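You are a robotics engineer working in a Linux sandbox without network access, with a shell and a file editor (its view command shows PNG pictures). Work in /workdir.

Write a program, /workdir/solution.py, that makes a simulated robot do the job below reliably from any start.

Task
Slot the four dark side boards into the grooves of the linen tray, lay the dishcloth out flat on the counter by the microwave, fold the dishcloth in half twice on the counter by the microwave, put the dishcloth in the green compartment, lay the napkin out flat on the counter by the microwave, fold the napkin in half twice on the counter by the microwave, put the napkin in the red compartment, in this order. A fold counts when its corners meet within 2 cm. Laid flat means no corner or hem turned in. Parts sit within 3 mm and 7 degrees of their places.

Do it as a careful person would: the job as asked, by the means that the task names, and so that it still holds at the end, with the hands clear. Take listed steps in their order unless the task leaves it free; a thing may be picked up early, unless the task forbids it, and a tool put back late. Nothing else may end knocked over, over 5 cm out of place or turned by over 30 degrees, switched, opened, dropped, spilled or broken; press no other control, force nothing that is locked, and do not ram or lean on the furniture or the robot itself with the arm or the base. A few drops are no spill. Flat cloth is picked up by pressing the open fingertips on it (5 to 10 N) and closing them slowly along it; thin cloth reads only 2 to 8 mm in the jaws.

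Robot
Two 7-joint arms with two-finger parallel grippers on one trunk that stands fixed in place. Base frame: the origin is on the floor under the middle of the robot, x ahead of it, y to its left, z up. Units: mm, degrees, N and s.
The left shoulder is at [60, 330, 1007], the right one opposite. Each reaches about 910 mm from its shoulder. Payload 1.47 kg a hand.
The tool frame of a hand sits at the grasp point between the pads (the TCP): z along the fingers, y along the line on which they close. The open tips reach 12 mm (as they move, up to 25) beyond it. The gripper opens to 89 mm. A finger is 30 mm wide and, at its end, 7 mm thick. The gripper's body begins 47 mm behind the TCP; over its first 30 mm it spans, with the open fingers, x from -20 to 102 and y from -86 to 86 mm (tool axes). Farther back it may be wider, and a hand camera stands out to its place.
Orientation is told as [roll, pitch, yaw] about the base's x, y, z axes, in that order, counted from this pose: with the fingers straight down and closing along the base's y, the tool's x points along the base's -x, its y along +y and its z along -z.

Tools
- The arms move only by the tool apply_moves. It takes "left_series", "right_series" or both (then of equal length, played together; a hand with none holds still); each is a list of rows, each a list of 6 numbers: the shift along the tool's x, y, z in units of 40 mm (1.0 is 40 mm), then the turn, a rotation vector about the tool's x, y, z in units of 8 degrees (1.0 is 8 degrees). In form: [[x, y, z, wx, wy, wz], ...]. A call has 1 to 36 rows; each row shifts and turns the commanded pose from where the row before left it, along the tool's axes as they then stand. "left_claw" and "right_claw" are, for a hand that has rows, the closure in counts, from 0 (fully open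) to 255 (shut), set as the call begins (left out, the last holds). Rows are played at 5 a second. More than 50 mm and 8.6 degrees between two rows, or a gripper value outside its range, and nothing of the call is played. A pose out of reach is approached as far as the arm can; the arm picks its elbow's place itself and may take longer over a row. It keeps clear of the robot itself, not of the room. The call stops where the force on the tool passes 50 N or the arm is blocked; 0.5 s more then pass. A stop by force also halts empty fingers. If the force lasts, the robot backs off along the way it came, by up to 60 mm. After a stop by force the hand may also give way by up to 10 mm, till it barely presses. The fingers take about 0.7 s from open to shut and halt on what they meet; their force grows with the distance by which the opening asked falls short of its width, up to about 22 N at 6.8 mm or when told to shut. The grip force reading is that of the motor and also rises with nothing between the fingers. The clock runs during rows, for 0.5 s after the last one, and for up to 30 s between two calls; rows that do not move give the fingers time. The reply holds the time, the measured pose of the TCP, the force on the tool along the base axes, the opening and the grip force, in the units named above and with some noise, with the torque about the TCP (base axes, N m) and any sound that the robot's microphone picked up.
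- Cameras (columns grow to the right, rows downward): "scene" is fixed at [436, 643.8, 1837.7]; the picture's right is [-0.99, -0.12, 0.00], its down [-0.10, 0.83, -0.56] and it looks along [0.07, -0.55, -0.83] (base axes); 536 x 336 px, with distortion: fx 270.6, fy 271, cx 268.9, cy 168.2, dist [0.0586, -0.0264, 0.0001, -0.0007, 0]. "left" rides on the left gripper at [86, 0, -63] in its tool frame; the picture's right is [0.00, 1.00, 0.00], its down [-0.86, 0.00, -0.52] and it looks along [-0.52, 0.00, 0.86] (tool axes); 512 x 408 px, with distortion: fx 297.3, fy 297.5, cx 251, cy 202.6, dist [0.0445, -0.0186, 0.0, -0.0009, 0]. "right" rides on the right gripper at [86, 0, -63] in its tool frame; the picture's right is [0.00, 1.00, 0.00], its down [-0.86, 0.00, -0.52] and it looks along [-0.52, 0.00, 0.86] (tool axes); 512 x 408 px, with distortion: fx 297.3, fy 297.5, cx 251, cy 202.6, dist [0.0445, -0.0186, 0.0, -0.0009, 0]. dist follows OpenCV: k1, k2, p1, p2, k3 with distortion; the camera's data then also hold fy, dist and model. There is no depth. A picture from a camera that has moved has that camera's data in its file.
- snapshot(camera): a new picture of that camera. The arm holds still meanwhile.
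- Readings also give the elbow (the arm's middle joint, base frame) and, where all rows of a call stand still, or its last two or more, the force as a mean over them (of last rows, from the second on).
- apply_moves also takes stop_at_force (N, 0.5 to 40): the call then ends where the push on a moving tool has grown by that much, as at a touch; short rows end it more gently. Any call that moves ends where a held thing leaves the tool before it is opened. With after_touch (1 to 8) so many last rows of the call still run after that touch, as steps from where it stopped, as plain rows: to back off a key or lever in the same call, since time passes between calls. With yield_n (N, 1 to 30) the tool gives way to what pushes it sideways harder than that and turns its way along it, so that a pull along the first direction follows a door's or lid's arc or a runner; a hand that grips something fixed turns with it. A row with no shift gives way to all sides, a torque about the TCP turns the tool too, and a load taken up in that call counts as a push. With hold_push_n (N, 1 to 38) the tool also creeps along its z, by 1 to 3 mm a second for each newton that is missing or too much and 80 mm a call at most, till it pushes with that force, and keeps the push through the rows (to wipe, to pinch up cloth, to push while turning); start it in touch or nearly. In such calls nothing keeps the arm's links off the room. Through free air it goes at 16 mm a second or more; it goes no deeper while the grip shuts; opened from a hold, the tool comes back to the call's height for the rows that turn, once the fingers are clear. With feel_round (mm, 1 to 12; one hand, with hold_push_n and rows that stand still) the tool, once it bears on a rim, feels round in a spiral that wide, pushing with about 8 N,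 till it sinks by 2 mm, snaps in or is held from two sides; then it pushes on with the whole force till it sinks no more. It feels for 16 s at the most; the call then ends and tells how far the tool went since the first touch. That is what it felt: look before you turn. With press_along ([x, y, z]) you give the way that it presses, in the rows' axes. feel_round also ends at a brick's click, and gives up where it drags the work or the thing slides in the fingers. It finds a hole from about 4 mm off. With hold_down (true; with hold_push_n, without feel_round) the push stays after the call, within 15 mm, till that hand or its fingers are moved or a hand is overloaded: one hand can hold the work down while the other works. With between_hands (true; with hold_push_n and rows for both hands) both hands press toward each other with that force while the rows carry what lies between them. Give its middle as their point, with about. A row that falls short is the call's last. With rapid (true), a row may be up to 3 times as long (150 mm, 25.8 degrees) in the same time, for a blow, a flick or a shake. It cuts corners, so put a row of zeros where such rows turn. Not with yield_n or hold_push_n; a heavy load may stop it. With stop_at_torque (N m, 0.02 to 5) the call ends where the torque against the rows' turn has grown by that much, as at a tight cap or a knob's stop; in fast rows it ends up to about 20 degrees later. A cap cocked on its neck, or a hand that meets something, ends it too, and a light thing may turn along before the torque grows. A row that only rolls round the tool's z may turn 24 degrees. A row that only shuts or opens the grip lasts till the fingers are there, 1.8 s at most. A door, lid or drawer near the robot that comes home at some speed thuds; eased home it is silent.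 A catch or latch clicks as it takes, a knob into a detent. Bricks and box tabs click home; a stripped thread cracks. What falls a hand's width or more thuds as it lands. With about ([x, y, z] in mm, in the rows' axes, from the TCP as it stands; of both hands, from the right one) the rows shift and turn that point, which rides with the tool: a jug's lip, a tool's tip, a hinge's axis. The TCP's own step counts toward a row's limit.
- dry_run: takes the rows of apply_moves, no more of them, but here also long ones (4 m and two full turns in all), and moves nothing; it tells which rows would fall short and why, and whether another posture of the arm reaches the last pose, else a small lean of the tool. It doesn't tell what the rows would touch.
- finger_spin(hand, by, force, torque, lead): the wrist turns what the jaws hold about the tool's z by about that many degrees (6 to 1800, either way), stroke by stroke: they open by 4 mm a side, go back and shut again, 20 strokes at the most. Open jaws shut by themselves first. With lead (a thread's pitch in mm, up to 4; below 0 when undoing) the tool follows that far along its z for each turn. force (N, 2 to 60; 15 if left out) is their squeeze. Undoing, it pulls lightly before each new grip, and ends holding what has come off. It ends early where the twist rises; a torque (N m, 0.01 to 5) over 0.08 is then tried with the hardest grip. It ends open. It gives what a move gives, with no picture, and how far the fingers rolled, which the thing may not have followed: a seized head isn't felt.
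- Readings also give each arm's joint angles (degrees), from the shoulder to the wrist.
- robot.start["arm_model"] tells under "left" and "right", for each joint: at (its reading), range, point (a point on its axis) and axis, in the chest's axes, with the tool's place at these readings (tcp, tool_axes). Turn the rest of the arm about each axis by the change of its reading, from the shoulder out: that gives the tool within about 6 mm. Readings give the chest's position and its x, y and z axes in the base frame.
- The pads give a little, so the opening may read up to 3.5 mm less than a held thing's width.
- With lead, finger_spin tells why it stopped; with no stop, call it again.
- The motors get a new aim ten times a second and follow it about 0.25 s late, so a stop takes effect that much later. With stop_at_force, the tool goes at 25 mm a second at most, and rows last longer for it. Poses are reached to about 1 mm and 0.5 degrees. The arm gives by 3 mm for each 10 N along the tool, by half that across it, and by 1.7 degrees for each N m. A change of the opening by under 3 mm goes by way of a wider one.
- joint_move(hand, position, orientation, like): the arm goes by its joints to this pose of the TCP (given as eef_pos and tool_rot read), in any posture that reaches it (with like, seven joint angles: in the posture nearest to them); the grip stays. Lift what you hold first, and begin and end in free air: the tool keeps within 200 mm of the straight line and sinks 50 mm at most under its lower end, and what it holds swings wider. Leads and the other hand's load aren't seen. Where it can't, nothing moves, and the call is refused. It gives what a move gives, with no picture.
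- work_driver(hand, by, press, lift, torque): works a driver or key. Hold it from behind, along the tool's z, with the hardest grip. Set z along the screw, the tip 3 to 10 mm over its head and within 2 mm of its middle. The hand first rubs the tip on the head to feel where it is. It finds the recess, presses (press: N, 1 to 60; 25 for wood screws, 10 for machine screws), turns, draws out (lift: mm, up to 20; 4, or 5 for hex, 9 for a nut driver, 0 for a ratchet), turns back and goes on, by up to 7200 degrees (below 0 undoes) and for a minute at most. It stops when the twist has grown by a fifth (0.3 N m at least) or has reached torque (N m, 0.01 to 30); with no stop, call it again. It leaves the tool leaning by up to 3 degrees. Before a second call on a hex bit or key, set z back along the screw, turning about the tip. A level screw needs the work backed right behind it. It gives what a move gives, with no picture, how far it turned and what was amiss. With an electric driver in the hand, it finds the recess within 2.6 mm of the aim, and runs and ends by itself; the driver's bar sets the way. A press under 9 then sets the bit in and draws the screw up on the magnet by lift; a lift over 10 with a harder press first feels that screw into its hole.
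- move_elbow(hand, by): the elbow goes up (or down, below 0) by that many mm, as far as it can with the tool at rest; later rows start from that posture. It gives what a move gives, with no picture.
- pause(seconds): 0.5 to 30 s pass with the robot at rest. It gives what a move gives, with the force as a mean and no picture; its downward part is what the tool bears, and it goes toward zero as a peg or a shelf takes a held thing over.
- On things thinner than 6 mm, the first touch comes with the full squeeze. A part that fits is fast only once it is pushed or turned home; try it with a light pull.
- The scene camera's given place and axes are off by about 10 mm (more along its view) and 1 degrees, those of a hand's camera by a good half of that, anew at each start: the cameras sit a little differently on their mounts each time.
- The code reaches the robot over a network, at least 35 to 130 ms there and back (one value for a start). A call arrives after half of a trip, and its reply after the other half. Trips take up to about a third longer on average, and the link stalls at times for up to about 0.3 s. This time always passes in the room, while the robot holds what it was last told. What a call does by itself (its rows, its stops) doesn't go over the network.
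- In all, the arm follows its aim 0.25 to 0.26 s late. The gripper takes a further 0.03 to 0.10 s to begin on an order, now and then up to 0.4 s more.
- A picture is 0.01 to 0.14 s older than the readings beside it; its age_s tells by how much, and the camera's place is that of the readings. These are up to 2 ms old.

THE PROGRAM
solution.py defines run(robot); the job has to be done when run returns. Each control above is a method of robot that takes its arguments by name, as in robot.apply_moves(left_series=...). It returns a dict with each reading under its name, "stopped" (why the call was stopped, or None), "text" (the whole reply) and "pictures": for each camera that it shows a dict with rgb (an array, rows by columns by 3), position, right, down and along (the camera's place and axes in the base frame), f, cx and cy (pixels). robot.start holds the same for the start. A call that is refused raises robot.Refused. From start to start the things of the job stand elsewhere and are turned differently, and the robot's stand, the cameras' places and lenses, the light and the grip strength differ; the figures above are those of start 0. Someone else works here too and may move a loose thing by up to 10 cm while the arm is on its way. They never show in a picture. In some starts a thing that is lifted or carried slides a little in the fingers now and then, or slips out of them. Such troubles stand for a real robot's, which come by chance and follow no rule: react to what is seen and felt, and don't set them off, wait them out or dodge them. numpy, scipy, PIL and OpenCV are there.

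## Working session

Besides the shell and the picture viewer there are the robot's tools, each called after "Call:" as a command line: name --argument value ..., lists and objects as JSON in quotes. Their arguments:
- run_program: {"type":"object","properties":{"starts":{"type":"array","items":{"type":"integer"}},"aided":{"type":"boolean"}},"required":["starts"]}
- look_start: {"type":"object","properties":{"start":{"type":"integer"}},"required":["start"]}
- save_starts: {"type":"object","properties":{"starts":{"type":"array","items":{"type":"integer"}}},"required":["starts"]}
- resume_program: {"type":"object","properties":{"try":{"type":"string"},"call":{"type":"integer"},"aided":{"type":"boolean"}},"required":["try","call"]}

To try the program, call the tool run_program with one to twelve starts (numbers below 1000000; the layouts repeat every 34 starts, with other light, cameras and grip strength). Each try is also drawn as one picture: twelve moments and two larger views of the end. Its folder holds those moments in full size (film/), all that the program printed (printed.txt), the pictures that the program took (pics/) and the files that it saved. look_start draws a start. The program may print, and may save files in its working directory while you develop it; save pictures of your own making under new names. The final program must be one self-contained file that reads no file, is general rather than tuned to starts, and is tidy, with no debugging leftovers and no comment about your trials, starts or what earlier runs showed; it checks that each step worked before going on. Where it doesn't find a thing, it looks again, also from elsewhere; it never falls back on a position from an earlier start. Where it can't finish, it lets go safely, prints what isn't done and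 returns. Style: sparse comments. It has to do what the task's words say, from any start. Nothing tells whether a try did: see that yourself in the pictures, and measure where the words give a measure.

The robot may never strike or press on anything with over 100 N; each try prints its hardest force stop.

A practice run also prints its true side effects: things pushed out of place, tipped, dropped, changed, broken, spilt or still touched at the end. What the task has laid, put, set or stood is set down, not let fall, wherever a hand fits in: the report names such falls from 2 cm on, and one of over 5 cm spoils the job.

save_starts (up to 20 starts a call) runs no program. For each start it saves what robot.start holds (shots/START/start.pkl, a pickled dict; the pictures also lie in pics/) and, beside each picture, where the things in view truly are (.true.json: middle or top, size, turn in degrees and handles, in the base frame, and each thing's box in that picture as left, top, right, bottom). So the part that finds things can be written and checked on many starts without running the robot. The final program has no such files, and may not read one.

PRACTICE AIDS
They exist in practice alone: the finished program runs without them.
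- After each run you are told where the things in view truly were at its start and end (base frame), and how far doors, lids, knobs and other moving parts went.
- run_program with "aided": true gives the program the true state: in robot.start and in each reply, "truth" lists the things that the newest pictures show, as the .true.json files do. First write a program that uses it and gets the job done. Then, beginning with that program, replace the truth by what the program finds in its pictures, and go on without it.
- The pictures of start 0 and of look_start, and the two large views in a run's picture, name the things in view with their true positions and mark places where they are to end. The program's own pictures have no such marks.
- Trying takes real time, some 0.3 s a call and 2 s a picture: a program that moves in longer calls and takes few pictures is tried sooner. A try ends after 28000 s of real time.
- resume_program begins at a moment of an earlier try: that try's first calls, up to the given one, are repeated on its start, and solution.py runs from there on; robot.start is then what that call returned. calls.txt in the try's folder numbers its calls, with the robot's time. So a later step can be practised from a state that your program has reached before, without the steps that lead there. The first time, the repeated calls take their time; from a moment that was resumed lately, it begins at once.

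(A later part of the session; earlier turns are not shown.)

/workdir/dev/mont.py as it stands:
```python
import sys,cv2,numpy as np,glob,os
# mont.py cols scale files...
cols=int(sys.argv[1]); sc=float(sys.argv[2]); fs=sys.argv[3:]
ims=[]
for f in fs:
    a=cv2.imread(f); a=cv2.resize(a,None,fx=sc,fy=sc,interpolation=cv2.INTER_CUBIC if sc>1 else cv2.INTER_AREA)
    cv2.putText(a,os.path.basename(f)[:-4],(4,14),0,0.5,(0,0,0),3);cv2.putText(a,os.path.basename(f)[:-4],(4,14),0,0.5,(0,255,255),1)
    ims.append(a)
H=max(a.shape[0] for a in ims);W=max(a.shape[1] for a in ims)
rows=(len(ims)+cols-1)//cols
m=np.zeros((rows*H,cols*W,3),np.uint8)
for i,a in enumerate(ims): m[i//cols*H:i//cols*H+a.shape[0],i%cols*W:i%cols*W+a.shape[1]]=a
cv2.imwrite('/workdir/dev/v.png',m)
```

Call:
run_program --starts '[563,564,566,567,568,570,571,573,575,576,578,593]'

```text
start 563: the program ran to its end; ended at 687 s after 435 calls; force stops 0; side effects: none; picture: runs/077_start563/film.png
truly, at the start (base frame, mm): side board middle [481.0, -387.0, 942.0], turned 5.0 degrees; side board middle [484.0, -421.0, 942.0], turned 5.0 degrees; side board middle [487.0, -455.0, 942.0], turned 5.0 degrees; side board middle [490.0, -489.0, 942.0], turned 5.0 degrees; dishcloth middle [631.0, 150.0, 929.0], its own corners [[591.0, 243.0, 929.0], [699.0, 179.0, 911.0], [693.0, 146.0, 920.0], [516.0, 171.0, 911.0]], 26% lying open; counter by the microwave top [630.0, 250.0, 910.0], turned -90.0 degrees; green compartment top [502.0, -242.0, 926.0], turned -90.0 degrees; napkin middle [775.0, 393.0, 933.0], its own corners [[786.0, 369.0, 911.0], [751.0, 288.0, 913.0], [796.0, 324.0, 911.0], [776.0, 477.0, 911.0]], 20% lying open; red compartment top [502.0, -48.0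, 926.0], turned -90.0 degrees; linen tray middle [505.0, -145.0, 933.0], turned -90.0 degrees; slotted rack middle [486.0, -438.0, 918.0], turned -85.0 degrees
truly, at the end (base frame, mm): side board middle [599.0, -244.0, 942.0], turned 90.0 degrees; side board middle [599.0, -47.0, 942.0], turned 90.0 degrees; side board middle [502.0, 49.0, 942.0], turned 0.0 degrees; side board middle [502.0, -340.0, 942.0], turned 0.0 degrees; dishcloth middle [494.0, -241.0, 930.0], its own corners [[428.0, -171.0, 937.0], [430.0, -172.0, 938.0], [432.0, -168.0, 938.0], [430.0, -171.0, 932.0]], 26% lying open; counter by the microwave top [630.0, 250.0, 910.0], turned -90.0 degrees; green compartment top [502.0, -243.0, 926.0], turned -90.0 degrees; napkin middle [498.0, -46.0, 929.0], its own corners [[428.0, 21.0, 932.0], [427.0, 18.0, 929.0], [422.0, 23.0, 928.0], [424.0, 24.0, 928.0]], 26% lying open; red compartment top [502.0, -49.0, 926.0], turned -90.0 degrees; slotted rack middle [485.0, -434.0, 918.0], turned -85.0 degrees; cheddar strip middle [457.0, -572.0, 920.0], turned -2.0 degrees; cheddar strip middle [553.0, -572.0, 920.0], turned 2.0 degrees; linen tray middle [505.0, -146.0, 933.0], turned -90.0 degrees; ham strip middle [457.0, -644.0, 921.0], turned -2.0 degrees; ham strip middle [553.0, -644.0, 921.0], turned 2.0 degrees; bread slice middle [712.0, -269.0, 928.0]
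truly, parts that move: microwave power dial turns from 0 (shut) to 180 (open) degrees: 180 at the start, 180 to 180 on the way, 180 at the end; microwave timer dial turns from 0 (shut) to 300 (open) degrees: 0 at the start, 0 to 0 on the way, 0 at the end; microwave door turns from 0 (shut) to 100 (open) degrees: 0 at the start, 0 to 0 on the way, 0 at the end; left cabinet drawer slides from 0 (shut) to 475 (open) mm: 0 at the start, 0 to 0 on the way, 0 at the end; middle cabinet drawer slides from 0 (shut) to 475 (open) mm: 0 at the start, 0 to 0 on the way, 0 at the end

start 564: the program ran to its end; ended at 874 s after 539 calls; force stops 0; side effects: none; picture: runs/077_start564/film.png
truly, at the start (base frame, mm): side board middle [547.0, -336.0, 942.0], turned 4.0 degrees; side board middle [550.0, -370.0, 942.0], turned 4.0 degrees; side board middle [552.0, -404.0, 942.0], turned 4.0 degrees; side board middle [554.0, -437.0, 942.0], turned 4.0 degrees; dishcloth middle [681.0, 200.0, 929.0], its own corners [[641.0, 293.0, 929.0], [748.0, 229.0, 911.0], [743.0, 196.0, 920.0], [566.0, 221.0, 911.0]], 26% lying open; counter by the microwave top [680.0, 300.0, 910.0], turned -90.0 degrees; green compartment top [552.0, -192.0, 926.0], turned -90.0 degrees; napkin middle [825.0, 443.0, 933.0], its own corners [[836.0, 419.0, 911.0], [801.0, 338.0, 913.0], [846.0, 374.0, 911.0], [826.0, 527.0, 911.0]], 20% lying open; red compartment top [552.0, 2.0, 926.0], turned -90.0 degrees; linen tray middle [555.0, -95.0, 933.0], turned -90.0 degrees; slotted rack middle [551.0, -387.0, 918.0], turned -86.0 degrees
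truly, at the end (base frame, mm): side board middle [649.0, -194.0, 942.0], turned 90.0 degrees; side board middle [648.0, 1.0, 942.0], turned 90.0 degrees; side board middle [551.0, 97.0, 942.0], turned 0.0 degrees; side board middle [552.0, -290.0, 942.0], turned 0.0 degrees; dishcloth middle [545.0, -187.0, 930.0], its own corners [[472.0, -127.0, 931.0], [478.0, -126.0, 945.0], [482.0, -126.0, 948.0], [471.0, -126.0, 930.0]], 26% lying open; counter by the microwave top [680.0, 300.0, 910.0], turned -90.0 degrees; green compartment top [551.0, -193.0, 926.0], turned -90.0 degrees; napkin middle [548.0, 9.0, 929.0], its own corners [[476.0, 75.0, 936.0], [475.0, 72.0, 930.0], [474.0, 73.0, 928.0], [477.0, 77.0, 929.0]], 26% lying open; red compartment top [551.0, 1.0, 926.0], turned -90.0 degrees; slotted rack middle [551.0, -386.0, 918.0], turned -86.0 degrees; cheddar strip middle [507.0, -522.0, 920.0], turned -2.0 degrees; cheddar strip middle [603.0, -522.0, 920.0], turned 2.0 degrees; ham strip middle [507.0, -594.0, 921.0], turned -2.0 degrees; ham strip middle [603.0, -594.0, 921.0], turned 2.0 degrees; filling tray middle [555.0, -630.0, 914.0], turned -90.0 degrees; tomato slice middle [507.0, -666.0, 921.0], turned -2.0 degrees
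truly, parts that move: microwave power dial turns from 0 (shut) to 180 (open) degrees: 180 at the start, 180 to 180 on the way, 180 at the end; microwave timer dial turns from 0 (shut) to 300 (open) degrees: 0 at the start, 0 to 0 on the way, 0 at the end; microwave door turns from 0 (shut) to 100 (open) degrees: 0 at the start, 0 to 0 on the way, 0 at the end; left cabinet drawer slides from 0 (shut) to 475 (open) mm: 0 at the start, 0 to 0 on the way, 0 at the end

start 566: the program ran to its end; ended at 710 s after 448 calls; force stops 0; side effects: none; picture: runs/077_start566/film.png
truly, at the start (base frame, mm): side board middle [503.0, -395.0, 942.0], turned -1.0 degrees; side board middle [502.0, -429.0, 942.0], turned -1.0 degrees; side board middle [501.0, -463.0, 942.0], turned -1.0 degrees; side board middle [500.0, -497.0, 942.0], turned -1.0 degrees; dishcloth middle [631.0, 150.0, 929.0], its own corners [[591.0, 243.0, 929.0], [699.0, 179.0, 911.0], [693.0, 146.0, 920.0], [516.0, 171.0, 911.0]], 26% lying open; counter by the microwave top [630.0, 250.0, 910.0], turned -90.0 degrees; green compartment top [502.0, -242.0, 926.0], turned -90.0 degrees; napkin middle [775.0, 393.0, 933.0], its own corners [[786.0, 369.0, 911.0], [751.0, 288.0, 913.0], [796.0, 324.0, 911.0], [776.0, 477.0, 911.0]], 20% lying open; red compartment top [502.0, -48.0, 926.0], turned -90.0 degrees; linen tray middle [505.0, -145.0, 933.0], turned -90.0 degrees
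truly, at the end (base frame, mm): side board middle [599.0, -244.0, 942.0], turned 90.0 degrees; side board middle [599.0, -47.0, 942.0], turned 90.0 degrees; side board middle [501.0, 49.0, 942.0], turned 0.0 degrees; side board middle [503.0, -339.0, 942.0], turned 0.0 degrees; dishcloth middle [494.0, -238.0, 930.0], its own corners [[424.0, -174.0, 942.0], [429.0, -174.0, 943.0], [425.0, -172.0, 927.0], [439.0, -197.0, 928.0]], 27% lying open; counter by the microwave top [630.0, 250.0, 910.0], turned -90.0 degrees; green compartment top [502.0, -242.0, 926.0], turned -90.0 degrees; napkin middle [494.0, -48.0, 929.0], its own corners [[423.0, 19.0, 934.0], [419.0, 16.0, 928.0], [421.0, 21.0, 928.0], [423.0, 22.0, 928.0]], 27% lying open; red compartment top [501.0, -48.0, 926.0], turned -90.0 degrees; slotted rack middle [502.0, -443.0, 918.0], turned -91.0 degrees; cheddar strip middle [457.0, -572.0, 920.0], turned -2.0 degrees; cheddar strip middle [553.0, -572.0, 920.0], turned 2.0 degrees; linen tray middle [505.0, -145.0, 933.0], turned -90.0 degrees; ham strip middle [457.0, -644.0, 921.0], turned -2.0 degrees; ham strip middle [553.0, -644.0, 921.0], turned 2.0 degrees; bread slice middle [712.0, -269.0, 928.0]
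truly, parts that move: microwave power dial turns from 0 (shut) to 180 (open) degrees: 180 at the start, 180 to 180 on the way, 180 at the end; middle cabinet drawer slides from 0 (shut) to 475 (open) mm: 0 at the start, 0 to 0 on the way, 0 at the end; microwave timer dial turns from 0 (shut) to 300 (open) degrees: 0 at the start, 0 to 0 on the way, 0 at the end; left cabinet drawer slides from 0 (shut) to 475 (open) mm: 0 at the start, 0 to 0 on the way, 0 at the end; microwave door turns from 0 (shut) to 100 (open) degrees: 0 at the start, 0 to 0 on the way, 0 at the end

start 567: the program ran to its end; ended at 714 s after 449 calls; force stops 0; side effects: none; picture: runs/077_start567/film.png
truly, at the start (base frame, mm): side board middle [531.0, -350.0, 942.0], turned 1.0 degrees; side board middle [532.0, -384.0, 942.0], turned 1.0 degrees; side board middle [532.0, -418.0, 942.0], turned 1.0 degrees; side board middle [533.0, -452.0, 942.0], turned 1.0 degrees; dishcloth middle [681.0, 200.0, 929.0], its own corners [[641.0, 293.0, 929.0], [749.0, 229.0, 911.0], [743.0, 196.0, 920.0], [566.0, 221.0, 911.0]], 26% lying open; counter by the microwave top [680.0, 300.0, 910.0], turned -90.0 degrees; green compartment top [552.0, -192.0, 926.0], turned -90.0 degrees; napkin middle [825.0, 443.0, 933.0], its own corners [[836.0, 419.0, 911.0], [801.0, 338.0, 913.0], [846.0, 374.0, 911.0], [826.0, 527.0, 911.0]], 20% lying open; red compartment top [552.0, 2.0, 926.0], turned -90.0 degrees; linen tray middle [555.0, -95.0, 933.0], turned -90.0 degrees; slotted rack middle [532.0, -401.0, 918.0], turned -89.0 degrees
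truly, at the end (base frame, mm): side board middle [649.0, -194.0, 942.0], turned 90.0 degrees; side board middle [648.0, 1.0, 942.0], turned 90.0 degrees; side board middle [552.0, 97.0, 942.0], turned 0.0 degrees; side board middle [552.0, -290.0, 942.0], turned 0.0 degrees; dishcloth middle [547.0, -194.0, 930.0], its own corners [[479.0, -128.0, 935.0], [479.0, -129.0, 938.0], [480.0, -124.0, 939.0], [483.0, -128.0, 930.0]], 27% lying open; counter by the microwave top [680.0, 300.0, 910.0], turned -90.0 degrees; green compartment top [552.0, -193.0, 926.0], turned -90.0 degrees; napkin middle [546.0, -1.0, 929.0], its own corners [[475.0, 66.0, 934.0], [475.0, 70.0, 931.0], [473.0, 68.0, 927.0], [482.0, 69.0, 933.0]], 27% lying open; red compartment top [552.0, 1.0, 926.0], turned -90.0 degrees; slotted rack middle [532.0, -401.0, 918.0], turned -89.0 degrees; cheddar strip middle [507.0, -522.0, 920.0], turned -2.0 degrees; cheddar strip middle [603.0, -522.0, 920.0], turned 2.0 degrees; ham strip middle [507.0, -594.0, 921.0], turned -2.0 degrees; ham strip middle [603.0, -594.0, 921.0], turned 2.0 degrees; filling tray middle [555.0, -630.0, 914.0], turned -90.0 degrees; linen tray middle [555.0, -96.0, 933.0], turned -90.0 degrees
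truly, parts that move: microwave power dial turns from 0 (shut) to 180 (open) degrees: 180 at the start, 180 to 180 on the way, 180 at the end; microwave timer dial turns from 0 (shut) to 300 (open) degrees: 0 at the start, 0 to 0 on the way, 0 at the end; microwave door turns from 0 (shut) to 100 (open) degrees: 0 at the start, 0 to 0 on the way, 0 at the end; left cabinet drawer slides from 0 (shut) to 475 (open) mm: 0 at the start, 0 to 0 on the way, 0 at the end; middle cabinet drawer slides from 0 (shut) to 475 (open) mm: 0 at the start, 0 to 0 on the way, 0 at the end

start 568: the program ran to its end; ended at 704 s after 432 calls; force stops 0; side effects: none; picture: runs/077_start568/film.png
truly, at the start (base frame, mm): side board middle [523.0, -385.0, 942.0], turned 1.0 degrees; side board middle [524.0, -419.0, 942.0], turned 1.0 degrees; side board middle [525.0, -453.0, 942.0], turned 1.0 degrees; side board middle [526.0, -487.0, 942.0], turned 1.0 degrees; dishcloth middle [631.0, 150.0, 929.0], its own corners [[591.0, 243.0, 929.0], [698.0, 179.0, 911.0], [693.0, 146.0, 920.0], [516.0, 171.0, 911.0]], 26% lying open; counter by the microwave top [630.0, 250.0, 910.0], turned -90.0 degrees; green compartment top [502.0, -242.0, 926.0], turned -90.0 degrees; napkin middle [775.0, 393.0, 933.0], its own corners [[786.0, 369.0, 911.0], [751.0, 288.0, 913.0], [796.0, 324.0, 911.0], [776.0, 477.0, 911.0]], 20% lying open; red compartment top [502.0, -48.0, 926.0], turned -90.0 degrees; linen tray middle [505.0, -145.0, 933.0], turned -90.0 degrees; slotted rack middle [525.0, -436.0, 918.0], turned -89.0 degrees
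truly, at the end (base frame, mm): side board middle [599.0, -243.0, 942.0], turned 90.0 degrees; side board middle [599.0, -47.0, 942.0], turned 90.0 degrees; side board middle [502.0, 49.0, 942.0], turned 0.0 degrees; side board middle [502.0, -339.0, 942.0], turned 0.0 degrees; dishcloth middle [498.0, -238.0, 930.0], its own corners [[426.0, -179.0, 932.0], [429.0, -179.0, 935.0], [426.0, -171.0, 927.0], [425.0, -172.0, 928.0]], 27% lying open; counter by the microwave top [630.0, 250.0, 910.0], turned -90.0 degrees; green compartment top [502.0, -242.0, 926.0], turned -90.0 degrees; napkin middle [497.0, -49.0, 929.0], its own corners [[428.0, 20.0, 932.0], [427.0, 19.0, 929.0], [426.0, 24.0, 927.0], [428.0, 23.0, 927.0]], 26% lying open; red compartment top [502.0, -48.0, 926.0], turned -90.0 degrees; slotted rack middle [524.0, -434.0, 918.0], turned -89.0 degrees; cheddar strip middle [457.0, -572.0, 920.0], turned -2.0 degrees; cheddar strip middle [553.0, -572.0, 920.0], turned 2.0 degrees; linen tray middle [505.0, -145.0, 933.0], turned -90.0 degrees; ham strip middle [457.0, -644.0, 921.0], turned -2.0 degrees; ham strip middle [553.0, -644.0, 921.0], turned 2.0 degrees; bread slice middle [712.0, -269.0, 928.0]
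truly, parts that move: microwave power dial turns from 0 (shut) to 180 (open) degrees: 180 at the start, 180 to 180 on the way, 180 at the end; microwave timer dial turns from 0 (shut) to 300 (open) degrees: 0 at the start, 0 to 0 on the way, 0 at the end; microwave door turns from 0 (shut) to 100 (open) degrees: 0 at the start, 0 to 0 on the way, 0 at the end; left cabinet drawer slides from 0 (shut) to 475 (open) mm: 0 at the start, 0 to 0 on the way, 0 at the end

start 570: the program ran to its end; ended at 714 s after 443 calls; force stops 0; side effects: none; picture: runs/077_start570/film.png
truly, at the start (base frame, mm): side board middle [509.0, -403.0, 942.0], turned 0.0 degrees; side board middle [509.0, -437.0, 942.0], turned 0.0 degrees; side board middle [509.0, -471.0, 942.0], turned 0.0 degrees; side board middle [509.0, -505.0, 942.0], turned 0.0 degrees; dishcloth middle [631.0, 150.0, 929.0], its own corners [[591.0, 243.0, 929.0], [698.0, 179.0, 911.0], [693.0, 146.0, 920.0], [516.0, 171.0, 911.0]], 26% lying open; counter by the microwave top [630.0, 250.0, 910.0], turned -90.0 degrees; green compartment top [502.0, -242.0, 926.0], turned -90.0 degrees; napkin middle [775.0, 393.0, 933.0], its own corners [[786.0, 369.0, 911.0], [751.0, 288.0, 913.0], [796.0, 324.0, 911.0], [776.0, 477.0, 911.0]], 20% lying open; red compartment top [502.0, -48.0, 926.0], turned -90.0 degrees; linen tray middle [505.0, -145.0, 933.0], turned -90.0 degrees; slotted rack middle [509.0, -454.0, 918.0], turned -90.0 degrees; bread slice middle [710.0, -113.0, 928.0]
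truly, at the end (base frame, mm): side board middle [600.0, -244.0, 942.0], turned 90.0 degrees; side board middle [600.0, -50.0, 942.0], turned 90.0 degrees; side board middle [503.0, 47.0, 942.0], turned 0.0 degrees; side board middle [503.0, -340.0, 942.0], turned 0.0 degrees; dishcloth middle [494.0, -242.0, 930.0], its own corners [[426.0, -177.0, 933.0], [434.0, -176.0, 934.0], [420.0, -175.0, 927.0], [421.0, -174.0, 928.0]], 25% lying open; counter by the microwave top [630.0, 250.0, 910.0], turned -90.0 degrees; green compartment top [502.0, -244.0, 926.0], turned -90.0 degrees; napkin middle [500.0, -45.0, 929.0], its own corners [[429.0, 22.0, 932.0], [427.0, 19.0, 929.0], [427.0, 22.0, 927.0], [428.0, 23.0, 927.0]], 26% lying open; red compartment top [502.0, -50.0, 926.0], turned -90.0 degrees; slotted rack middle [509.0, -454.0, 918.0], turned -90.0 degrees; cheddar strip middle [457.0, -572.0, 920.0], turned -2.0 degrees; cheddar strip middle [553.0, -572.0, 920.0], turned 2.0 degrees; linen tray middle [505.0, -147.0, 933.0], turned -90.0 degrees; ham strip middle [457.0, -644.0, 921.0], turned -2.0 degrees; ham strip middle [553.0, -644.0, 921.0], turned 2.0 degrees; bread slice middle [712.0, -269.0, 928.0]
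truly, parts that move: microwave power dial turns from 0 (shut) to 180 (open) degrees: 180 at the start, 180 to 180 on the way, 180 at the end; microwave door turns from 0 (shut) to 100 (open) degrees: 0 at the start, 0 to 0 on the way, 0 at the end; left cabinet drawer slides from 0 (shut) to 475 (open) mm: 0 at the start, 0 to 0 on the way, 0 at the end; microwave timer dial turns from 0 (shut) to 300 (open) degrees: 0 at the start, 0 to 0 on the way, 0 at the end

start 571: the program ran to its end; ended at 742 s after 456 calls; force stops 0; side effects: none; picture: runs/077_start571/film.png
truly, at the start (base frame, mm): side board middle [518.0, -389.0, 942.0], turned -1.0 degrees; side board middle [518.0, -423.0, 942.0], turned -1.0 degrees; side board middle [517.0, -457.0, 942.0], turned -1.0 degrees; side board middle [517.0, -491.0, 942.0], turned -1.0 degrees; dishcloth middle [631.0, 150.0, 929.0], its own corners [[591.0, 243.0, 929.0], [699.0, 179.0, 911.0], [693.0, 146.0, 920.0], [516.0, 171.0, 911.0]], 26% lying open; counter by the microwave top [630.0, 250.0, 910.0], turned -90.0 degrees; green compartment top [502.0, -242.0, 926.0], turned -90.0 degrees; napkin middle [775.0, 393.0, 933.0], its own corners [[786.0, 369.0, 911.0], [751.0, 288.0, 913.0], [796.0, 324.0, 911.0], [776.0, 477.0, 911.0]], 20% lying open; red compartment top [502.0, -48.0, 926.0], turned -90.0 degrees; linen tray middle [505.0, -145.0, 933.0], turned -90.0 degrees
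truly, at the end (base frame, mm): side board middle [598.0, -244.0, 942.0], turned 90.0 degrees; side board middle [597.0, -49.0, 942.0], turned 90.0 degrees; side board middle [502.0, 47.0, 942.0], turned 0.0 degrees; side board middle [500.0, -341.0, 942.0], turned 0.0 degrees; dishcloth middle [497.0, -240.0, 930.0], its own corners [[423.0, -179.0, 933.0], [429.0, -179.0, 935.0], [423.0, -175.0, 927.0], [422.0, -176.0, 928.0]], 27% lying open; counter by the microwave top [630.0, 250.0, 910.0], turned -90.0 degrees; green compartment top [500.0, -244.0, 926.0], turned -90.0 degrees; napkin middle [501.0, -49.0, 929.0], its own corners [[435.0, 23.0, 931.0], [433.0, 22.0, 929.0], [426.0, 17.0, 929.0], [427.0, 19.0, 929.0]], 27% lying open; red compartment top [501.0, -50.0, 926.0], turned -90.0 degrees; slotted rack middle [518.0, -446.0, 918.0], turned -90.0 degrees; cheddar strip middle [457.0, -572.0, 920.0], turned -2.0 degrees; cheddar strip middle [553.0, -572.0, 920.0], turned 2.0 degrees; linen tray middle [503.0, -147.0, 933.0], turned -90.0 degrees; ham strip middle [457.0, -644.0, 921.0], turned -2.0 degrees; ham strip middle [553.0, -644.0, 921.0], turned 2.0 degrees; bread slice middle [712.0, -269.0, 928.0]
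truly, parts that move: microwave power dial turns from 0 (shut) to 180 (open) degrees: 180 at the start, 180 to 180 on the way, 180 at the end; microwave door turns from 0 (shut) to 100 (open) degrees: 0 at the start, 0 to 0 on the way, 0 at the end; left cabinet drawer slides from 0 (shut) to 475 (open) mm: 0 at the start, 0 to 0 on the way, 0 at the end; microwave timer dial turns from 0 (shut) to 300 (open) degrees: 0 at the start, 0 to 0 on the way, 0 at the end

start 573: the program ran to its end; ended at 240 s after 192 calls; force stops 0; side effects: none; picture: runs/077_start573/film.png
truly, at the start (base frame, mm): side board middle [498.0, -393.0, 942.0], turned 5.0 degrees; side board middle [501.0, -427.0, 942.0], turned 5.0 degrees; side board middle [503.0, -461.0, 942.0], turned 5.0 degrees; side board middle [506.0, -495.0, 942.0], turned 5.0 degrees; dishcloth middle [631.0, 150.0, 929.0], its own corners [[591.0, 243.0, 929.0], [699.0, 179.0, 911.0], [693.0, 146.0, 920.0], [516.0, 171.0, 911.0]], 26% lying open; counter by the microwave top [630.0, 250.0, 910.0], turned -90.0 degrees; green compartment top [502.0, -242.0, 926.0], turned -90.0 degrees; napkin middle [775.0, 393.0, 933.0], its own corners [[786.0, 369.0, 911.0], [751.0, 288.0, 913.0], [796.0, 324.0, 911.0], [776.0, 477.0, 911.0]], 20% lying open; red compartment top [502.0, -48.0, 926.0], turned -90.0 degrees; linen tray middle [505.0, -145.0, 933.0], turned -90.0 degrees; slotted rack middle [502.0, -444.0, 918.0], turned -85.0 degrees
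truly, at the end (base frame, mm): side board middle [591.0, -215.0, 942.0], turned 89.0 degrees; side board middle [532.0, 81.0, 929.0], turned 23.0 degrees; side board middle [599.0, -19.0, 942.0], turned 89.0 degrees; side board middle [511.0, 115.0, 914.0], turned -1.0 degrees; dishcloth middle [635.0, 163.0, 927.0], its own corners [[604.0, 256.0, 928.0], [703.0, 181.0, 911.0], [699.0, 150.0, 912.0], [531.0, 211.0, 911.0]], 25% lying open; counter by the microwave top [630.0, 250.0, 910.0], turned -90.0 degrees; green compartment top [497.0, -212.0, 926.0], turned -91.0 degrees; napkin middle [775.0, 393.0, 933.0], its own corners [[786.0, 369.0, 911.0], [751.0, 288.0, 913.0], [796.0, 324.0, 911.0], [776.0, 477.0, 911.0]], 20% lying open; red compartment top [501.0, -18.0, 926.0], turned -91.0 degrees; slotted rack middle [502.0, -446.0, 918.0], turned -85.0 degrees; cheddar strip middle [457.0, -572.0, 920.0], turned -2.0 degrees; cheddar strip middle [553.0, -572.0, 920.0], turned 2.0 degrees; ham strip middle [457.0, -644.0, 921.0], turned -2.0 degrees; ham strip middle [553.0, -644.0, 921.0], turned 2.0 degrees; bread slice middle [712.0, -269.0, 928.0]; linen tray middle [502.0, -116.0, 933.0], turned -91.0 degrees
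truly, parts that move: microwave power dial turns from 0 (shut) to 180 (open) degrees: 180 at the start, 180 to 180 on the way, 180 at the end; microwave timer dial turns from 0 (shut) to 300 (open) degrees: 0 at the start, 0 to 0 on the way, 0 at the end
Not done (no side board was found): slot the side boards into the tray; flatten, fold and stow the dishcloth; flatten, fold and stow the napkin.

start 575: the program ran to its end; ended at 668 s after 419 calls; force stops 0; side effects: none; picture: runs/077_start575/film.png
truly, at the start (base frame, mm): side board middle [487.0, -384.0, 942.0], turned 1.0 degrees; side board middle [488.0, -418.0, 942.0], turned 1.0 degrees; side board middle [488.0, -452.0, 942.0], turned 1.0 degrees; side board middle [489.0, -486.0, 942.0], turned 1.0 degrees; dishcloth middle [631.0, 150.0, 929.0], its own corners [[591.0, 243.0, 929.0], [699.0, 179.0, 911.0], [693.0, 146.0, 920.0], [516.0, 171.0, 911.0]], 26% lying open; counter by the microwave top [630.0, 250.0, 910.0], turned -90.0 degrees; green compartment top [502.0, -242.0, 926.0], turned -90.0 degrees; napkin middle [775.0, 393.0, 933.0], its own corners [[786.0, 369.0, 911.0], [751.0, 288.0, 913.0], [796.0, 324.0, 911.0], [776.0, 477.0, 911.0]], 20% lying open; red compartment top [502.0, -48.0, 926.0], turned -90.0 degrees; linen tray middle [505.0, -145.0, 933.0], turned -90.0 degrees; slotted rack middle [488.0, -435.0, 918.0], turned -89.0 degrees
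truly, at the end (base frame, mm): side board middle [600.0, -244.0, 942.0], turned 90.0 degrees; side board middle [600.0, -47.0, 942.0], turned 90.0 degrees; side board middle [503.0, 47.0, 942.0], turned 0.0 degrees; side board middle [504.0, -341.0, 942.0], turned 0.0 degrees; dishcloth middle [499.0, -240.0, 930.0], its own corners [[428.0, -179.0, 931.0], [432.0, -178.0, 934.0], [429.0, -171.0, 927.0], [428.0, -171.0, 929.0]], 27% lying open; counter by the microwave top [630.0, 250.0, 910.0], turned -90.0 degrees; green compartment top [503.0, -243.0, 926.0], turned -90.0 degrees; napkin middle [497.0, -45.0, 929.0], its own corners [[426.0, 24.0, 932.0], [424.0, 22.0, 929.0], [426.0, 21.0, 928.0], [425.0, 20.0, 928.0]], 25% lying open; red compartment top [503.0, -49.0, 926.0], turned -90.0 degrees; slotted rack middle [488.0, -435.0, 918.0], turned -89.0 degrees; cheddar strip middle [457.0, -572.0, 920.0], turned -2.0 degrees; cheddar strip middle [553.0, -572.0, 920.0], turned 2.0 degrees; linen tray middle [506.0, -146.0, 933.0], turned -90.0 degrees; ham strip middle [457.0, -644.0, 921.0], turned -2.0 degrees; ham strip middle [553.0, -644.0, 921.0], turned 2.0 degrees; bread slice middle [712.0, -269.0, 928.0]
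truly, parts that move: microwave power dial turns from 0 (shut) to 180 (open) degrees: 180 at the start, 180 to 180 on the way, 180 at the end; microwave timer dial turns from 0 (shut) to 300 (open) degrees: 0 at the start, 0 to 0 on the way, 0 at the end; microwave door turns from 0 (shut) to 100 (open) degrees: 0 at the start, 0 to 0 on the way, 0 at the end; left cabinet drawer slides from 0 (shut) to 475 (open) mm: 0 at the start, 0 to 0 on the way, 0 at the end

start 576: the program ran to its end; ended at 642 s after 422 calls; force stops 0; side effects: none; picture: runs/077_start576/film.png
truly, at the start (base frame, mm): side board middle [475.0, -387.0, 942.0], turned 0.0 degrees; side board middle [475.0, -421.0, 942.0], turned 0.0 degrees; side board middle [474.0, -455.0, 942.0], turned 0.0 degrees; side board middle [474.0, -489.0, 942.0], turned 0.0 degrees; dishcloth middle [631.0, 150.0, 929.0], its own corners [[591.0, 243.0, 929.0], [698.0, 179.0, 911.0], [693.0, 146.0, 920.0], [516.0, 171.0, 911.0]], 26% lying open; counter by the microwave top [630.0, 250.0, 910.0], turned -90.0 degrees; green compartment top [502.0, -242.0, 926.0], turned -90.0 degrees; napkin middle [775.0, 393.0, 933.0], its own corners [[786.0, 369.0, 911.0], [751.0, 288.0, 913.0], [796.0, 324.0, 911.0], [776.0, 477.0, 911.0]], 20% lying open; red compartment top [502.0, -48.0, 926.0], turned -90.0 degrees; linen tray middle [505.0, -145.0, 933.0], turned -90.0 degrees; slotted rack middle [474.0, -438.0, 918.0], turned -90.0 degrees
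truly, at the end (base frame, mm): side board middle [599.0, -243.0, 942.0], turned 90.0 degrees; side board middle [599.0, -46.0, 942.0], turned 90.0 degrees; side board middle [502.0, 49.0, 942.0], turned 0.0 degrees; side board middle [502.0, -340.0, 942.0], turned 0.0 degrees; dishcloth middle [498.0, -241.0, 930.0], its own corners [[426.0, -181.0, 933.0], [429.0, -180.0, 935.0], [424.0, -175.0, 927.0], [424.0, -176.0, 929.0]], 27% lying open; counter by the microwave top [630.0, 250.0, 910.0], turned -90.0 degrees; green compartment top [502.0, -242.0, 926.0], turned -90.0 degrees; napkin middle [500.0, -42.0, 929.0], its own corners [[429.0, 23.0, 933.0], [428.0, 20.0, 928.0], [424.0, 23.0, 927.0], [424.0, 24.0, 927.0]], 26% lying open; red compartment top [501.0, -48.0, 926.0], turned -90.0 degrees; slotted rack middle [475.0, -436.0, 918.0], turned -90.0 degrees; cheddar strip middle [457.0, -572.0, 920.0], turned -2.0 degrees; cheddar strip middle [553.0, -572.0, 920.0], turned 2.0 degrees; linen tray middle [504.0, -145.0, 933.0], turned -90.0 degrees; ham strip middle [457.0, -644.0, 921.0], turned -2.0 degrees; ham strip middle [553.0, -644.0, 921.0], turned 2.0 degrees; bread slice middle [712.0, -269.0, 928.0]
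truly, parts that move: microwave power dial turns from 0 (shut) to 180 (open) degrees: 180 at the start, 180 to 180 on the way, 180 at the end; microwave door turns from 0 (shut) to 100 (open) degrees: 0 at the start, 0 to 0 on the way, 0 at the end; left cabinet drawer slides from 0 (shut) to 475 (open) mm: 0 at the start, 0 to 0 on the way, 0 at the end; microwave timer dial turns from 0 (shut) to 300 (open) degrees: 0 at the start, 0 to 0 on the way, 0 at the end

start 578: the program ran to its end; ended at 709 s after 457 calls; force stops 0; side effects: none; picture: runs/077_start578/film.png
truly, at the start (base frame, mm): side board middle [509.0, -393.0, 942.0], turned -4.0 degrees; side board middle [506.0, -427.0, 942.0], turned -4.0 degrees; side board middle [504.0, -461.0, 942.0], turned -4.0 degrees; side board middle [501.0, -495.0, 942.0], turned -4.0 degrees; dishcloth middle [631.0, 150.0, 929.0], its own corners [[591.0, 243.0, 929.0], [699.0, 179.0, 911.0], [693.0, 146.0, 920.0], [516.0, 171.0, 911.0]], 26% lying open; counter by the microwave top [630.0, 250.0, 910.0], turned -90.0 degrees; green compartment top [502.0, -242.0, 926.0], turned -90.0 degrees; napkin middle [775.0, 393.0, 933.0], its own corners [[786.0, 369.0, 911.0], [751.0, 288.0, 913.0], [796.0, 324.0, 911.0], [776.0, 477.0, 911.0]], 20% lying open; red compartment top [502.0, -48.0, 926.0], turned -90.0 degrees; linen tray middle [505.0, -145.0, 933.0], turned -90.0 degrees; slotted rack middle [505.0, -444.0, 918.0], turned -94.0 degrees; bread slice middle [710.0, -113.0, 928.0]
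truly, at the end (base frame, mm): side board middle [596.0, -244.0, 942.0], turned 90.0 degrees; side board middle [597.0, -48.0, 942.0], turned 90.0 degrees; side board middle [502.0, 49.0, 942.0], turned -1.0 degrees; side board middle [500.0, -339.0, 942.0], turned -1.0 degrees; dishcloth middle [496.0, -240.0, 930.0], its own corners [[428.0, -178.0, 934.0], [434.0, -177.0, 935.0], [424.0, -171.0, 927.0], [425.0, -171.0, 929.0]], 27% lying open; counter by the microwave top [630.0, 250.0, 910.0], turned -90.0 degrees; green compartment top [500.0, -242.0, 926.0], turned -90.0 degrees; napkin middle [499.0, -48.0, 929.0], its own corners [[429.0, 22.0, 927.0], [434.0, 18.0, 940.0], [431.0, 20.0, 933.0], [427.0, 22.0, 928.0]], 26% lying open; red compartment top [501.0, -48.0, 926.0], turned -90.0 degrees; slotted rack middle [505.0, -446.0, 918.0], turned -94.0 degrees; cheddar strip middle [457.0, -572.0, 920.0], turned -2.0 degrees; cheddar strip middle [553.0, -572.0, 920.0], turned 2.0 degrees; linen tray middle [503.0, -145.0, 933.0], turned -90.0 degrees; ham strip middle [457.0, -644.0, 921.0], turned -2.0 degrees; ham strip middle [553.0, -644.0, 921.0], turned 2.0 degrees; bread slice middle [712.0, -269.0, 928.0]
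truly, parts that move: microwave power dial turns from 0 (shut) to 180 (open) degrees: 180 at the start, 180 to 180 on the way, 180 at the end; microwave timer dial turns from 0 (shut) to 300 (open) degrees: 0 at the start, 0 to 0 on the way, 0 at the end; microwave door turns from 0 (shut) to 100 (open) degrees: 0 at the start, 0 to 0 on the way, 0 at the end; left cabinet drawer slides from 0 (shut) to 475 (open) mm: 0 at the start, 0 to 0 on the way, 0 at the end

start 593: the program ran to its end; ended at 684 s after 440 calls; force stops 0; side effects: none; picture: runs/077_start593/film.png
truly, at the start (base frame, mm): side board middle [441.0, -349.0, 942.0], turned -3.0 degrees; side board middle [439.0, -383.0, 942.0], turned -3.0 degrees; side board middle [437.0, -417.0, 942.0], turned -3.0 degrees; side board middle [435.0, -451.0, 942.0], turned -3.0 degrees; dishcloth middle [581.0, 200.0, 929.0], its own corners [[541.0, 293.0, 929.0], [648.0, 229.0, 911.0], [643.0, 196.0, 920.0], [466.0, 221.0, 911.0]], 26% lying open; counter by the microwave top [580.0, 300.0, 910.0], turned -90.0 degrees; green compartment top [452.0, -192.0, 926.0], turned -90.0 degrees; napkin middle [725.0, 443.0, 933.0], its own corners [[736.0, 419.0, 911.0], [701.0, 338.0, 913.0], [746.0, 374.0, 911.0], [726.0, 527.0, 911.0]], 20% lying open; red compartment top [452.0, 2.0, 926.0], turned -90.0 degrees; linen tray middle [455.0, -95.0, 933.0], turned -90.0 degrees; bread slice middle [660.0, -63.0, 928.0]
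truly, at the end (base frame, mm): side board middle [548.0, -195.0, 942.0], turned 90.0 degrees; side board middle [549.0, 0.0, 942.0], turned 90.0 degrees; side board middle [452.0, 97.0, 942.0], turned 0.0 degrees; side board middle [451.0, -291.0, 942.0], turned 0.0 degrees; dishcloth middle [448.0, -192.0, 930.0], its own corners [[376.0, -131.0, 932.0], [380.0, -130.0, 934.0], [376.0, -125.0, 927.0], [376.0, -126.0, 929.0]], 27% lying open; counter by the microwave top [580.0, 300.0, 910.0], turned -90.0 degrees; green compartment top [451.0, -194.0, 926.0], turned -90.0 degrees; napkin middle [444.0, 2.0, 929.0], its own corners [[377.0, 72.0, 936.0], [376.0, 68.0, 930.0], [370.0, 71.0, 928.0], [371.0, 73.0, 928.0]], 27% lying open; red compartment top [452.0, 0.0, 926.0], turned -90.0 degrees; slotted rack middle [438.0, -401.0, 918.0], turned -92.0 degrees; cheddar strip middle [503.0, -522.0, 920.0], turned 2.0 degrees; cheddar strip middle [407.0, -522.0, 920.0], turned -2.0 degrees; ham strip middle [503.0, -594.0, 921.0], turned 2.0 degrees; ham strip middle [407.0, -594.0, 921.0], turned -2.0 degrees; filling tray middle [455.0, -630.0, 914.0], turned -90.0 degrees; high heat spatula middle [750.0, -405.0, 926.0], turned 177.0 degrees
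truly, parts that move: microwave door turns from 0 (shut) to 100 (open) degrees: 0 at the start, 0 to 0 on the way, 0 at the end; left cabinet drawer slides from 0 (shut) to 475 (open) mm: 0 at the start, 0 to 0 on the way, 0 at the end; middle cabinet drawer slides from 0 (shut) to 475 (open) mm: 0 at the start, 0 to 0 on the way, 0 at the end; microwave timer dial turns from 0 (shut) to 300 (open) degrees: 0 at the start, 0 to 0 on the way, 0 at the end; microwave power dial turns from 0 (shut) to 180 (open) degrees: 180 at the start, 180 to 180 on the way, 180 at the end; grill lid turns from 0 (shut) to 90 (open) degrees: -1.3 at the start, -1.3 to -1.3 on the way, -1.3 at the end
```

```bash
cd /workdir && cp dev/final_v2.py solution.py && python3 -c "import solution"
```

```text
(no output)
```

```bash
cd /workdir && python3 dev/lint.py; cmp solution.py dev/final_v2.py && echo same; ls runs/077_start573 runs/077_start573/pics | head -120; cat runs/077_start573/printed.txt | tail -40
```

```text
UNUSED def run
unused globals set()
unused attrs set()
undefined attrs set()
longest line 149
same
runs/077_start573:
calls.txt
film
film.png
pics
printed.txt
solution.py

runs/077_start573/pics:
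000_left.json
000_left.png
000_right.json
000_right.png
000_scene.json
000_scene.png
004_left.json
004_left.png
006_left.json
006_left.png
008_left.json
008_left.png
011_left.json
011_left.png
013_left.json
013_left.png
015_left.json
015_left.png
019_right.json
019_right.png
021_right.json
021_right.png
023_right.json
023_right.png
026_right.json
026_right.png
028_right.json
028_right.png
030_right.json
030_right.png
033_right.json
033_right.png
035_right.json
035_right.png
038_right.json
038_right.png
044_right.json
044_right.png
061_right.json
061_right.png
063_right.json
063_right.png
072_right.json
072_right.png
074_right.json
074_right.png
076_right.json
076_right.png
083_right.json
083_right.png
092_right.json
092_right.png
109_right.json
109_right.png
112_right.json
112_right.png
118_right.json
118_right.png
129_right.json
129_right.png
131_right.json
131_right.png
134_right.json
134_right.png
136_right.json
136_right.png
138_right.json
138_right.png
144_right.json
144_right.png
153_right.json
153_right.png
170_right.json
170_right.png
172_right.json
172_right.png
175_right.json
175_right.png
177_right.json
177_right.png
179_right.json
179_right.png
181_right.json
181_right.png
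183_right.json
183_right.png
186_right.json
186_right.png
188_right.json
188_right.png
190_right.json
190_right.png
192_right.json
192_right.png
200_right.json
200_right.png
202_right.json
202_right.png
205_right.json
205_right.png
207_right.json
207_right.png
209_right.json
209_right.png
211_right.json
211_right.png
213_right.json
213_right.png
216_right.json
216_right.png
218_right.json
Not done (no side board was found): slot the side boards into the tray; flatten, fold and stow the dishcloth; flatten, fold and stow the napkin.
```

View /workdir/runs/077_start573/film.png

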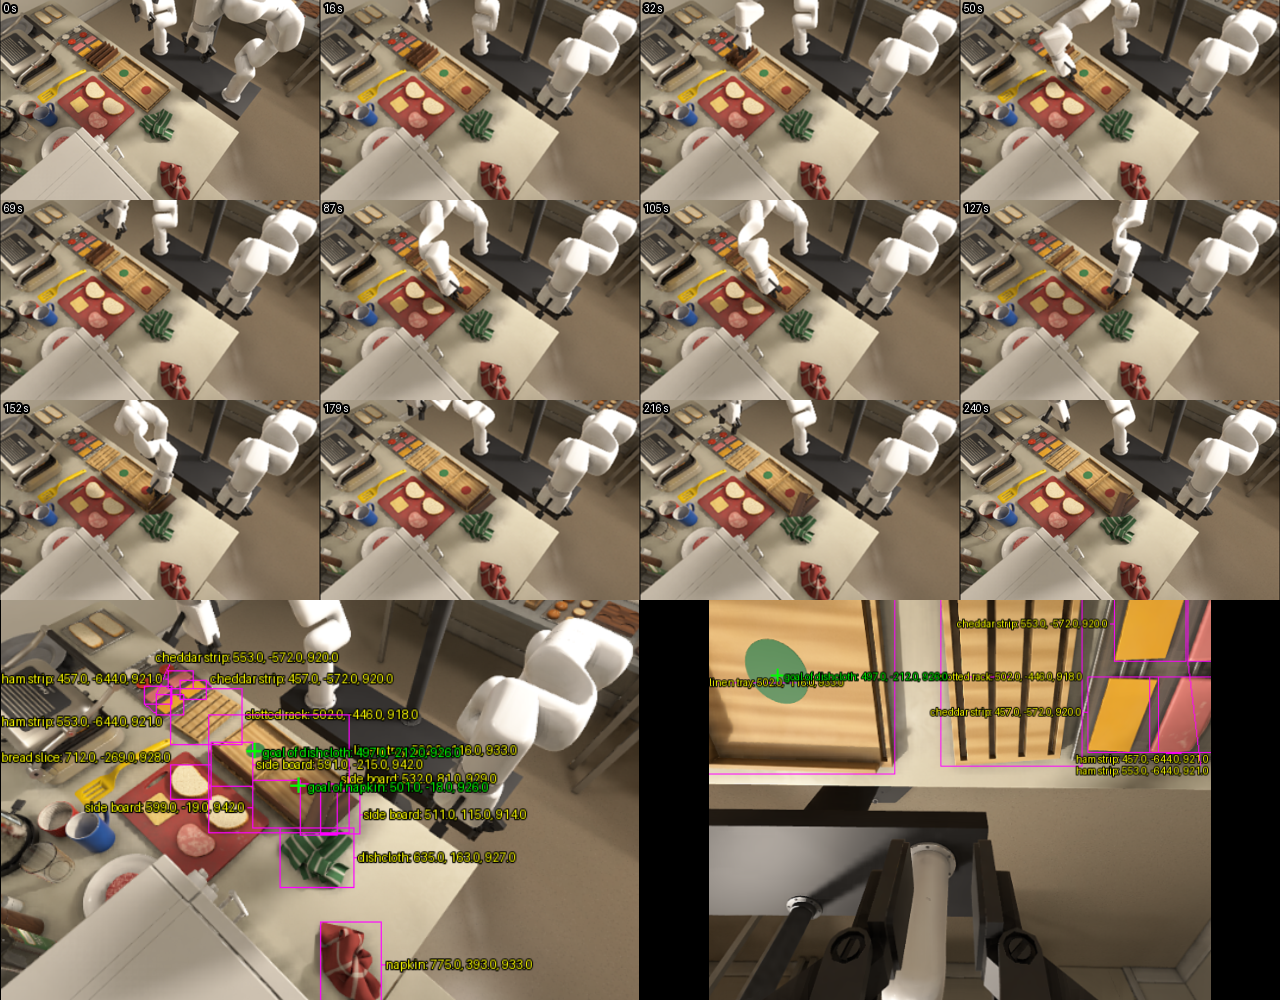

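```bash
cd /workdir && P=runs/077_start573/pics && python3 dev/mont.py 4 0.7 $P/030_right.png $P/044_right.png $P/061_right.png $P/063_right.png $P/083_right.png $P/092_right.png $P/109_right.png $P/112_right.png $P/118_right.png $P/129_right.png $P/131_right.png $P/134_right.png $P/144_right.png $P/153_right.png $P/170_right.png $P/172_right.png; sed -n 1,175p runs/077_start573/calls.txt | cut -c1-200
```

```text
1 2.6 s apply_moves
2 5.1 s apply_moves
3 5.2 s snapshot
4 7.7 s apply_moves
5 7.7 s snapshot
6 9.3 s apply_moves
7 9.3 s snapshot
8 10.7 s apply_moves
9 10.8 s snapshot
10 12.0 s apply_moves
11 12.0 s snapshot
12 14.2 s apply_moves
13 14.2 s snapshot
14 16.1 s apply_moves
15 17.4 s apply_moves
16 17.4 s snapshot
17 19.2 s apply_moves
18 19.3 s snapshot
19 20.6 s apply_moves
20 20.7 s snapshot
21 22.1 s apply_moves
22 22.1 s snapshot
23 23.5 s apply_moves
24 23.6 s snapshot
25 25.1 s apply_moves
26 25.2 s snapshot
27 27.1 s apply_moves
28 27.2 s snapshot
29 28.3 s apply_moves
30 28.3 s snapshot
31 32.3 s apply_moves
32 32.3 s snapshot
33 34.9 s apply_moves
34 36.0 s apply_moves
35 37.6 s apply_moves
36 40.1 s apply_moves
37 40.2 s snapshot
38 41.2 s apply_moves
39 42.7 s apply_moves
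40 43.5 s apply_moves
41 44.2 s apply_moves
42 45.0 s apply_moves
43 46.3 s apply_moves
44 47.5 s apply_moves
45 50.1 s apply_moves
46 51.0 s apply_moves
47 52.2 s apply_moves
48 54.8 s apply_moves
49 55.6 s apply_moves
50 58.1 s apply_moves
51 58.2 s snapshot
52 60.2 s apply_moves
53 60.2 s snapshot
54 62.8 s apply_moves
55 64.0 s apply_moves
56 65.5 s apply_moves
57 66.7 s apply_moves
58 67.4 s apply_moves
59 68.6 s apply_moves
60 68.6 s snapshot
61 70.3 s apply_moves
62 70.4 s snapshot
63 73.0 s apply_moves
64 73.0 s snapshot
65 75.4 s apply_moves
66 76.3 s apply_moves
67 78.0 s apply_moves
68 80.9 s apply_moves
69 81.0 s snapshot
70 81.7 s apply_moves
71 84.4 s apply_moves
72 85.3 s apply_moves
73 86.9 s apply_moves
74 87.8 s apply_moves
75 89.2 s apply_moves
76 90.1 s apply_moves
77 90.2 s snapshot
78 91.2 s apply_moves
79 92.7 s apply_moves
80 93.5 s apply_moves
81 94.2 s apply_moves
82 95.0 s apply_moves
83 96.3 s apply_moves
84 97.4 s apply_moves
85 99.8 s apply_moves
86 101.2 s apply_moves
87 102.5 s apply_moves
88 105.1 s apply_moves
89 105.8 s apply_moves
90 108.4 s apply_moves
91 108.5 s snapshot
92 110.7 s apply_moves
93 110.7 s snapshot
94 113.3 s apply_moves
95 114.4 s apply_moves
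96 116.0 s apply_moves
97 120.1 s apply_moves
98 120.1 s snapshot
99 121.7 s apply_moves
100 124.5 s apply_moves
101 125.8 s apply_moves
102 127.0 s apply_moves
103 128.0 s apply_moves
104 129.3 s apply_moves
105 130.1 s apply_moves
106 130.8 s apply_moves
107 132.1 s apply_moves
108 132.2 s snapshot
109 133.5 s apply_moves
110 133.6 s snapshot
111 135.6 s apply_moves
112 135.6 s snapshot
113 136.7 s apply_moves
114 136.8 s snapshot
115 140.6 s apply_moves
116 140.6 s snapshot
117 143.2 s apply_moves
118 144.3 s apply_moves
119 145.9 s apply_moves
120 148.8 s apply_moves
121 148.9 s snapshot
122 149.7 s apply_moves
123 152.4 s apply_moves
124 153.4 s apply_moves
125 154.1 s apply_moves
126 155.1 s apply_moves
127 156.4 s apply_moves
128 157.4 s apply_moves
129 157.4 s snapshot
130 158.4 s apply_moves
131 160.0 s apply_moves
132 160.7 s apply_moves
133 161.5 s apply_moves
134 162.2 s apply_moves
135 162.9 s apply_moves
136 164.3 s apply_moves
137 165.5 s apply_moves
138 168.0 s apply_moves
139 168.9 s apply_moves
140 170.1 s apply_moves
141 172.8 s apply_moves
142 173.5 s apply_moves
143 175.2 s apply_moves
144 175.3 s snapshot
145 177.4 s apply_moves
146 177.5 s snapshot
147 179.2 s apply_moves
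148 179.2 s snapshot
149 181.8 s apply_moves
150 181.8 s snapshot
151 182.9 s apply_moves
152 183.0 s snapshot
153 186.2 s apply_moves
154 186.2 s snapshot
155 187.2 s apply_moves
156 187.2 s snapshot
157 190.8 s apply_moves
158 190.9 s snapshot
159 191.8 s apply_moves
160 191.9 s snapshot
161 195.6 s apply_moves
162 195.7 s snapshot
163 196.8 s apply_moves
164 196.8 s snapshot
165 201.4 s apply_moves
166 204.8 s apply_moves
167 205.6 s apply_moves
168 206.9 s apply_moves
169 208.8 s apply_moves
170 210.6 s apply_moves
171 210.7 s snapshot
172 211.8 s apply_moves
173 211.8 s snapshot
174 215.8 s apply_moves
175 215.8 s snapshot
```

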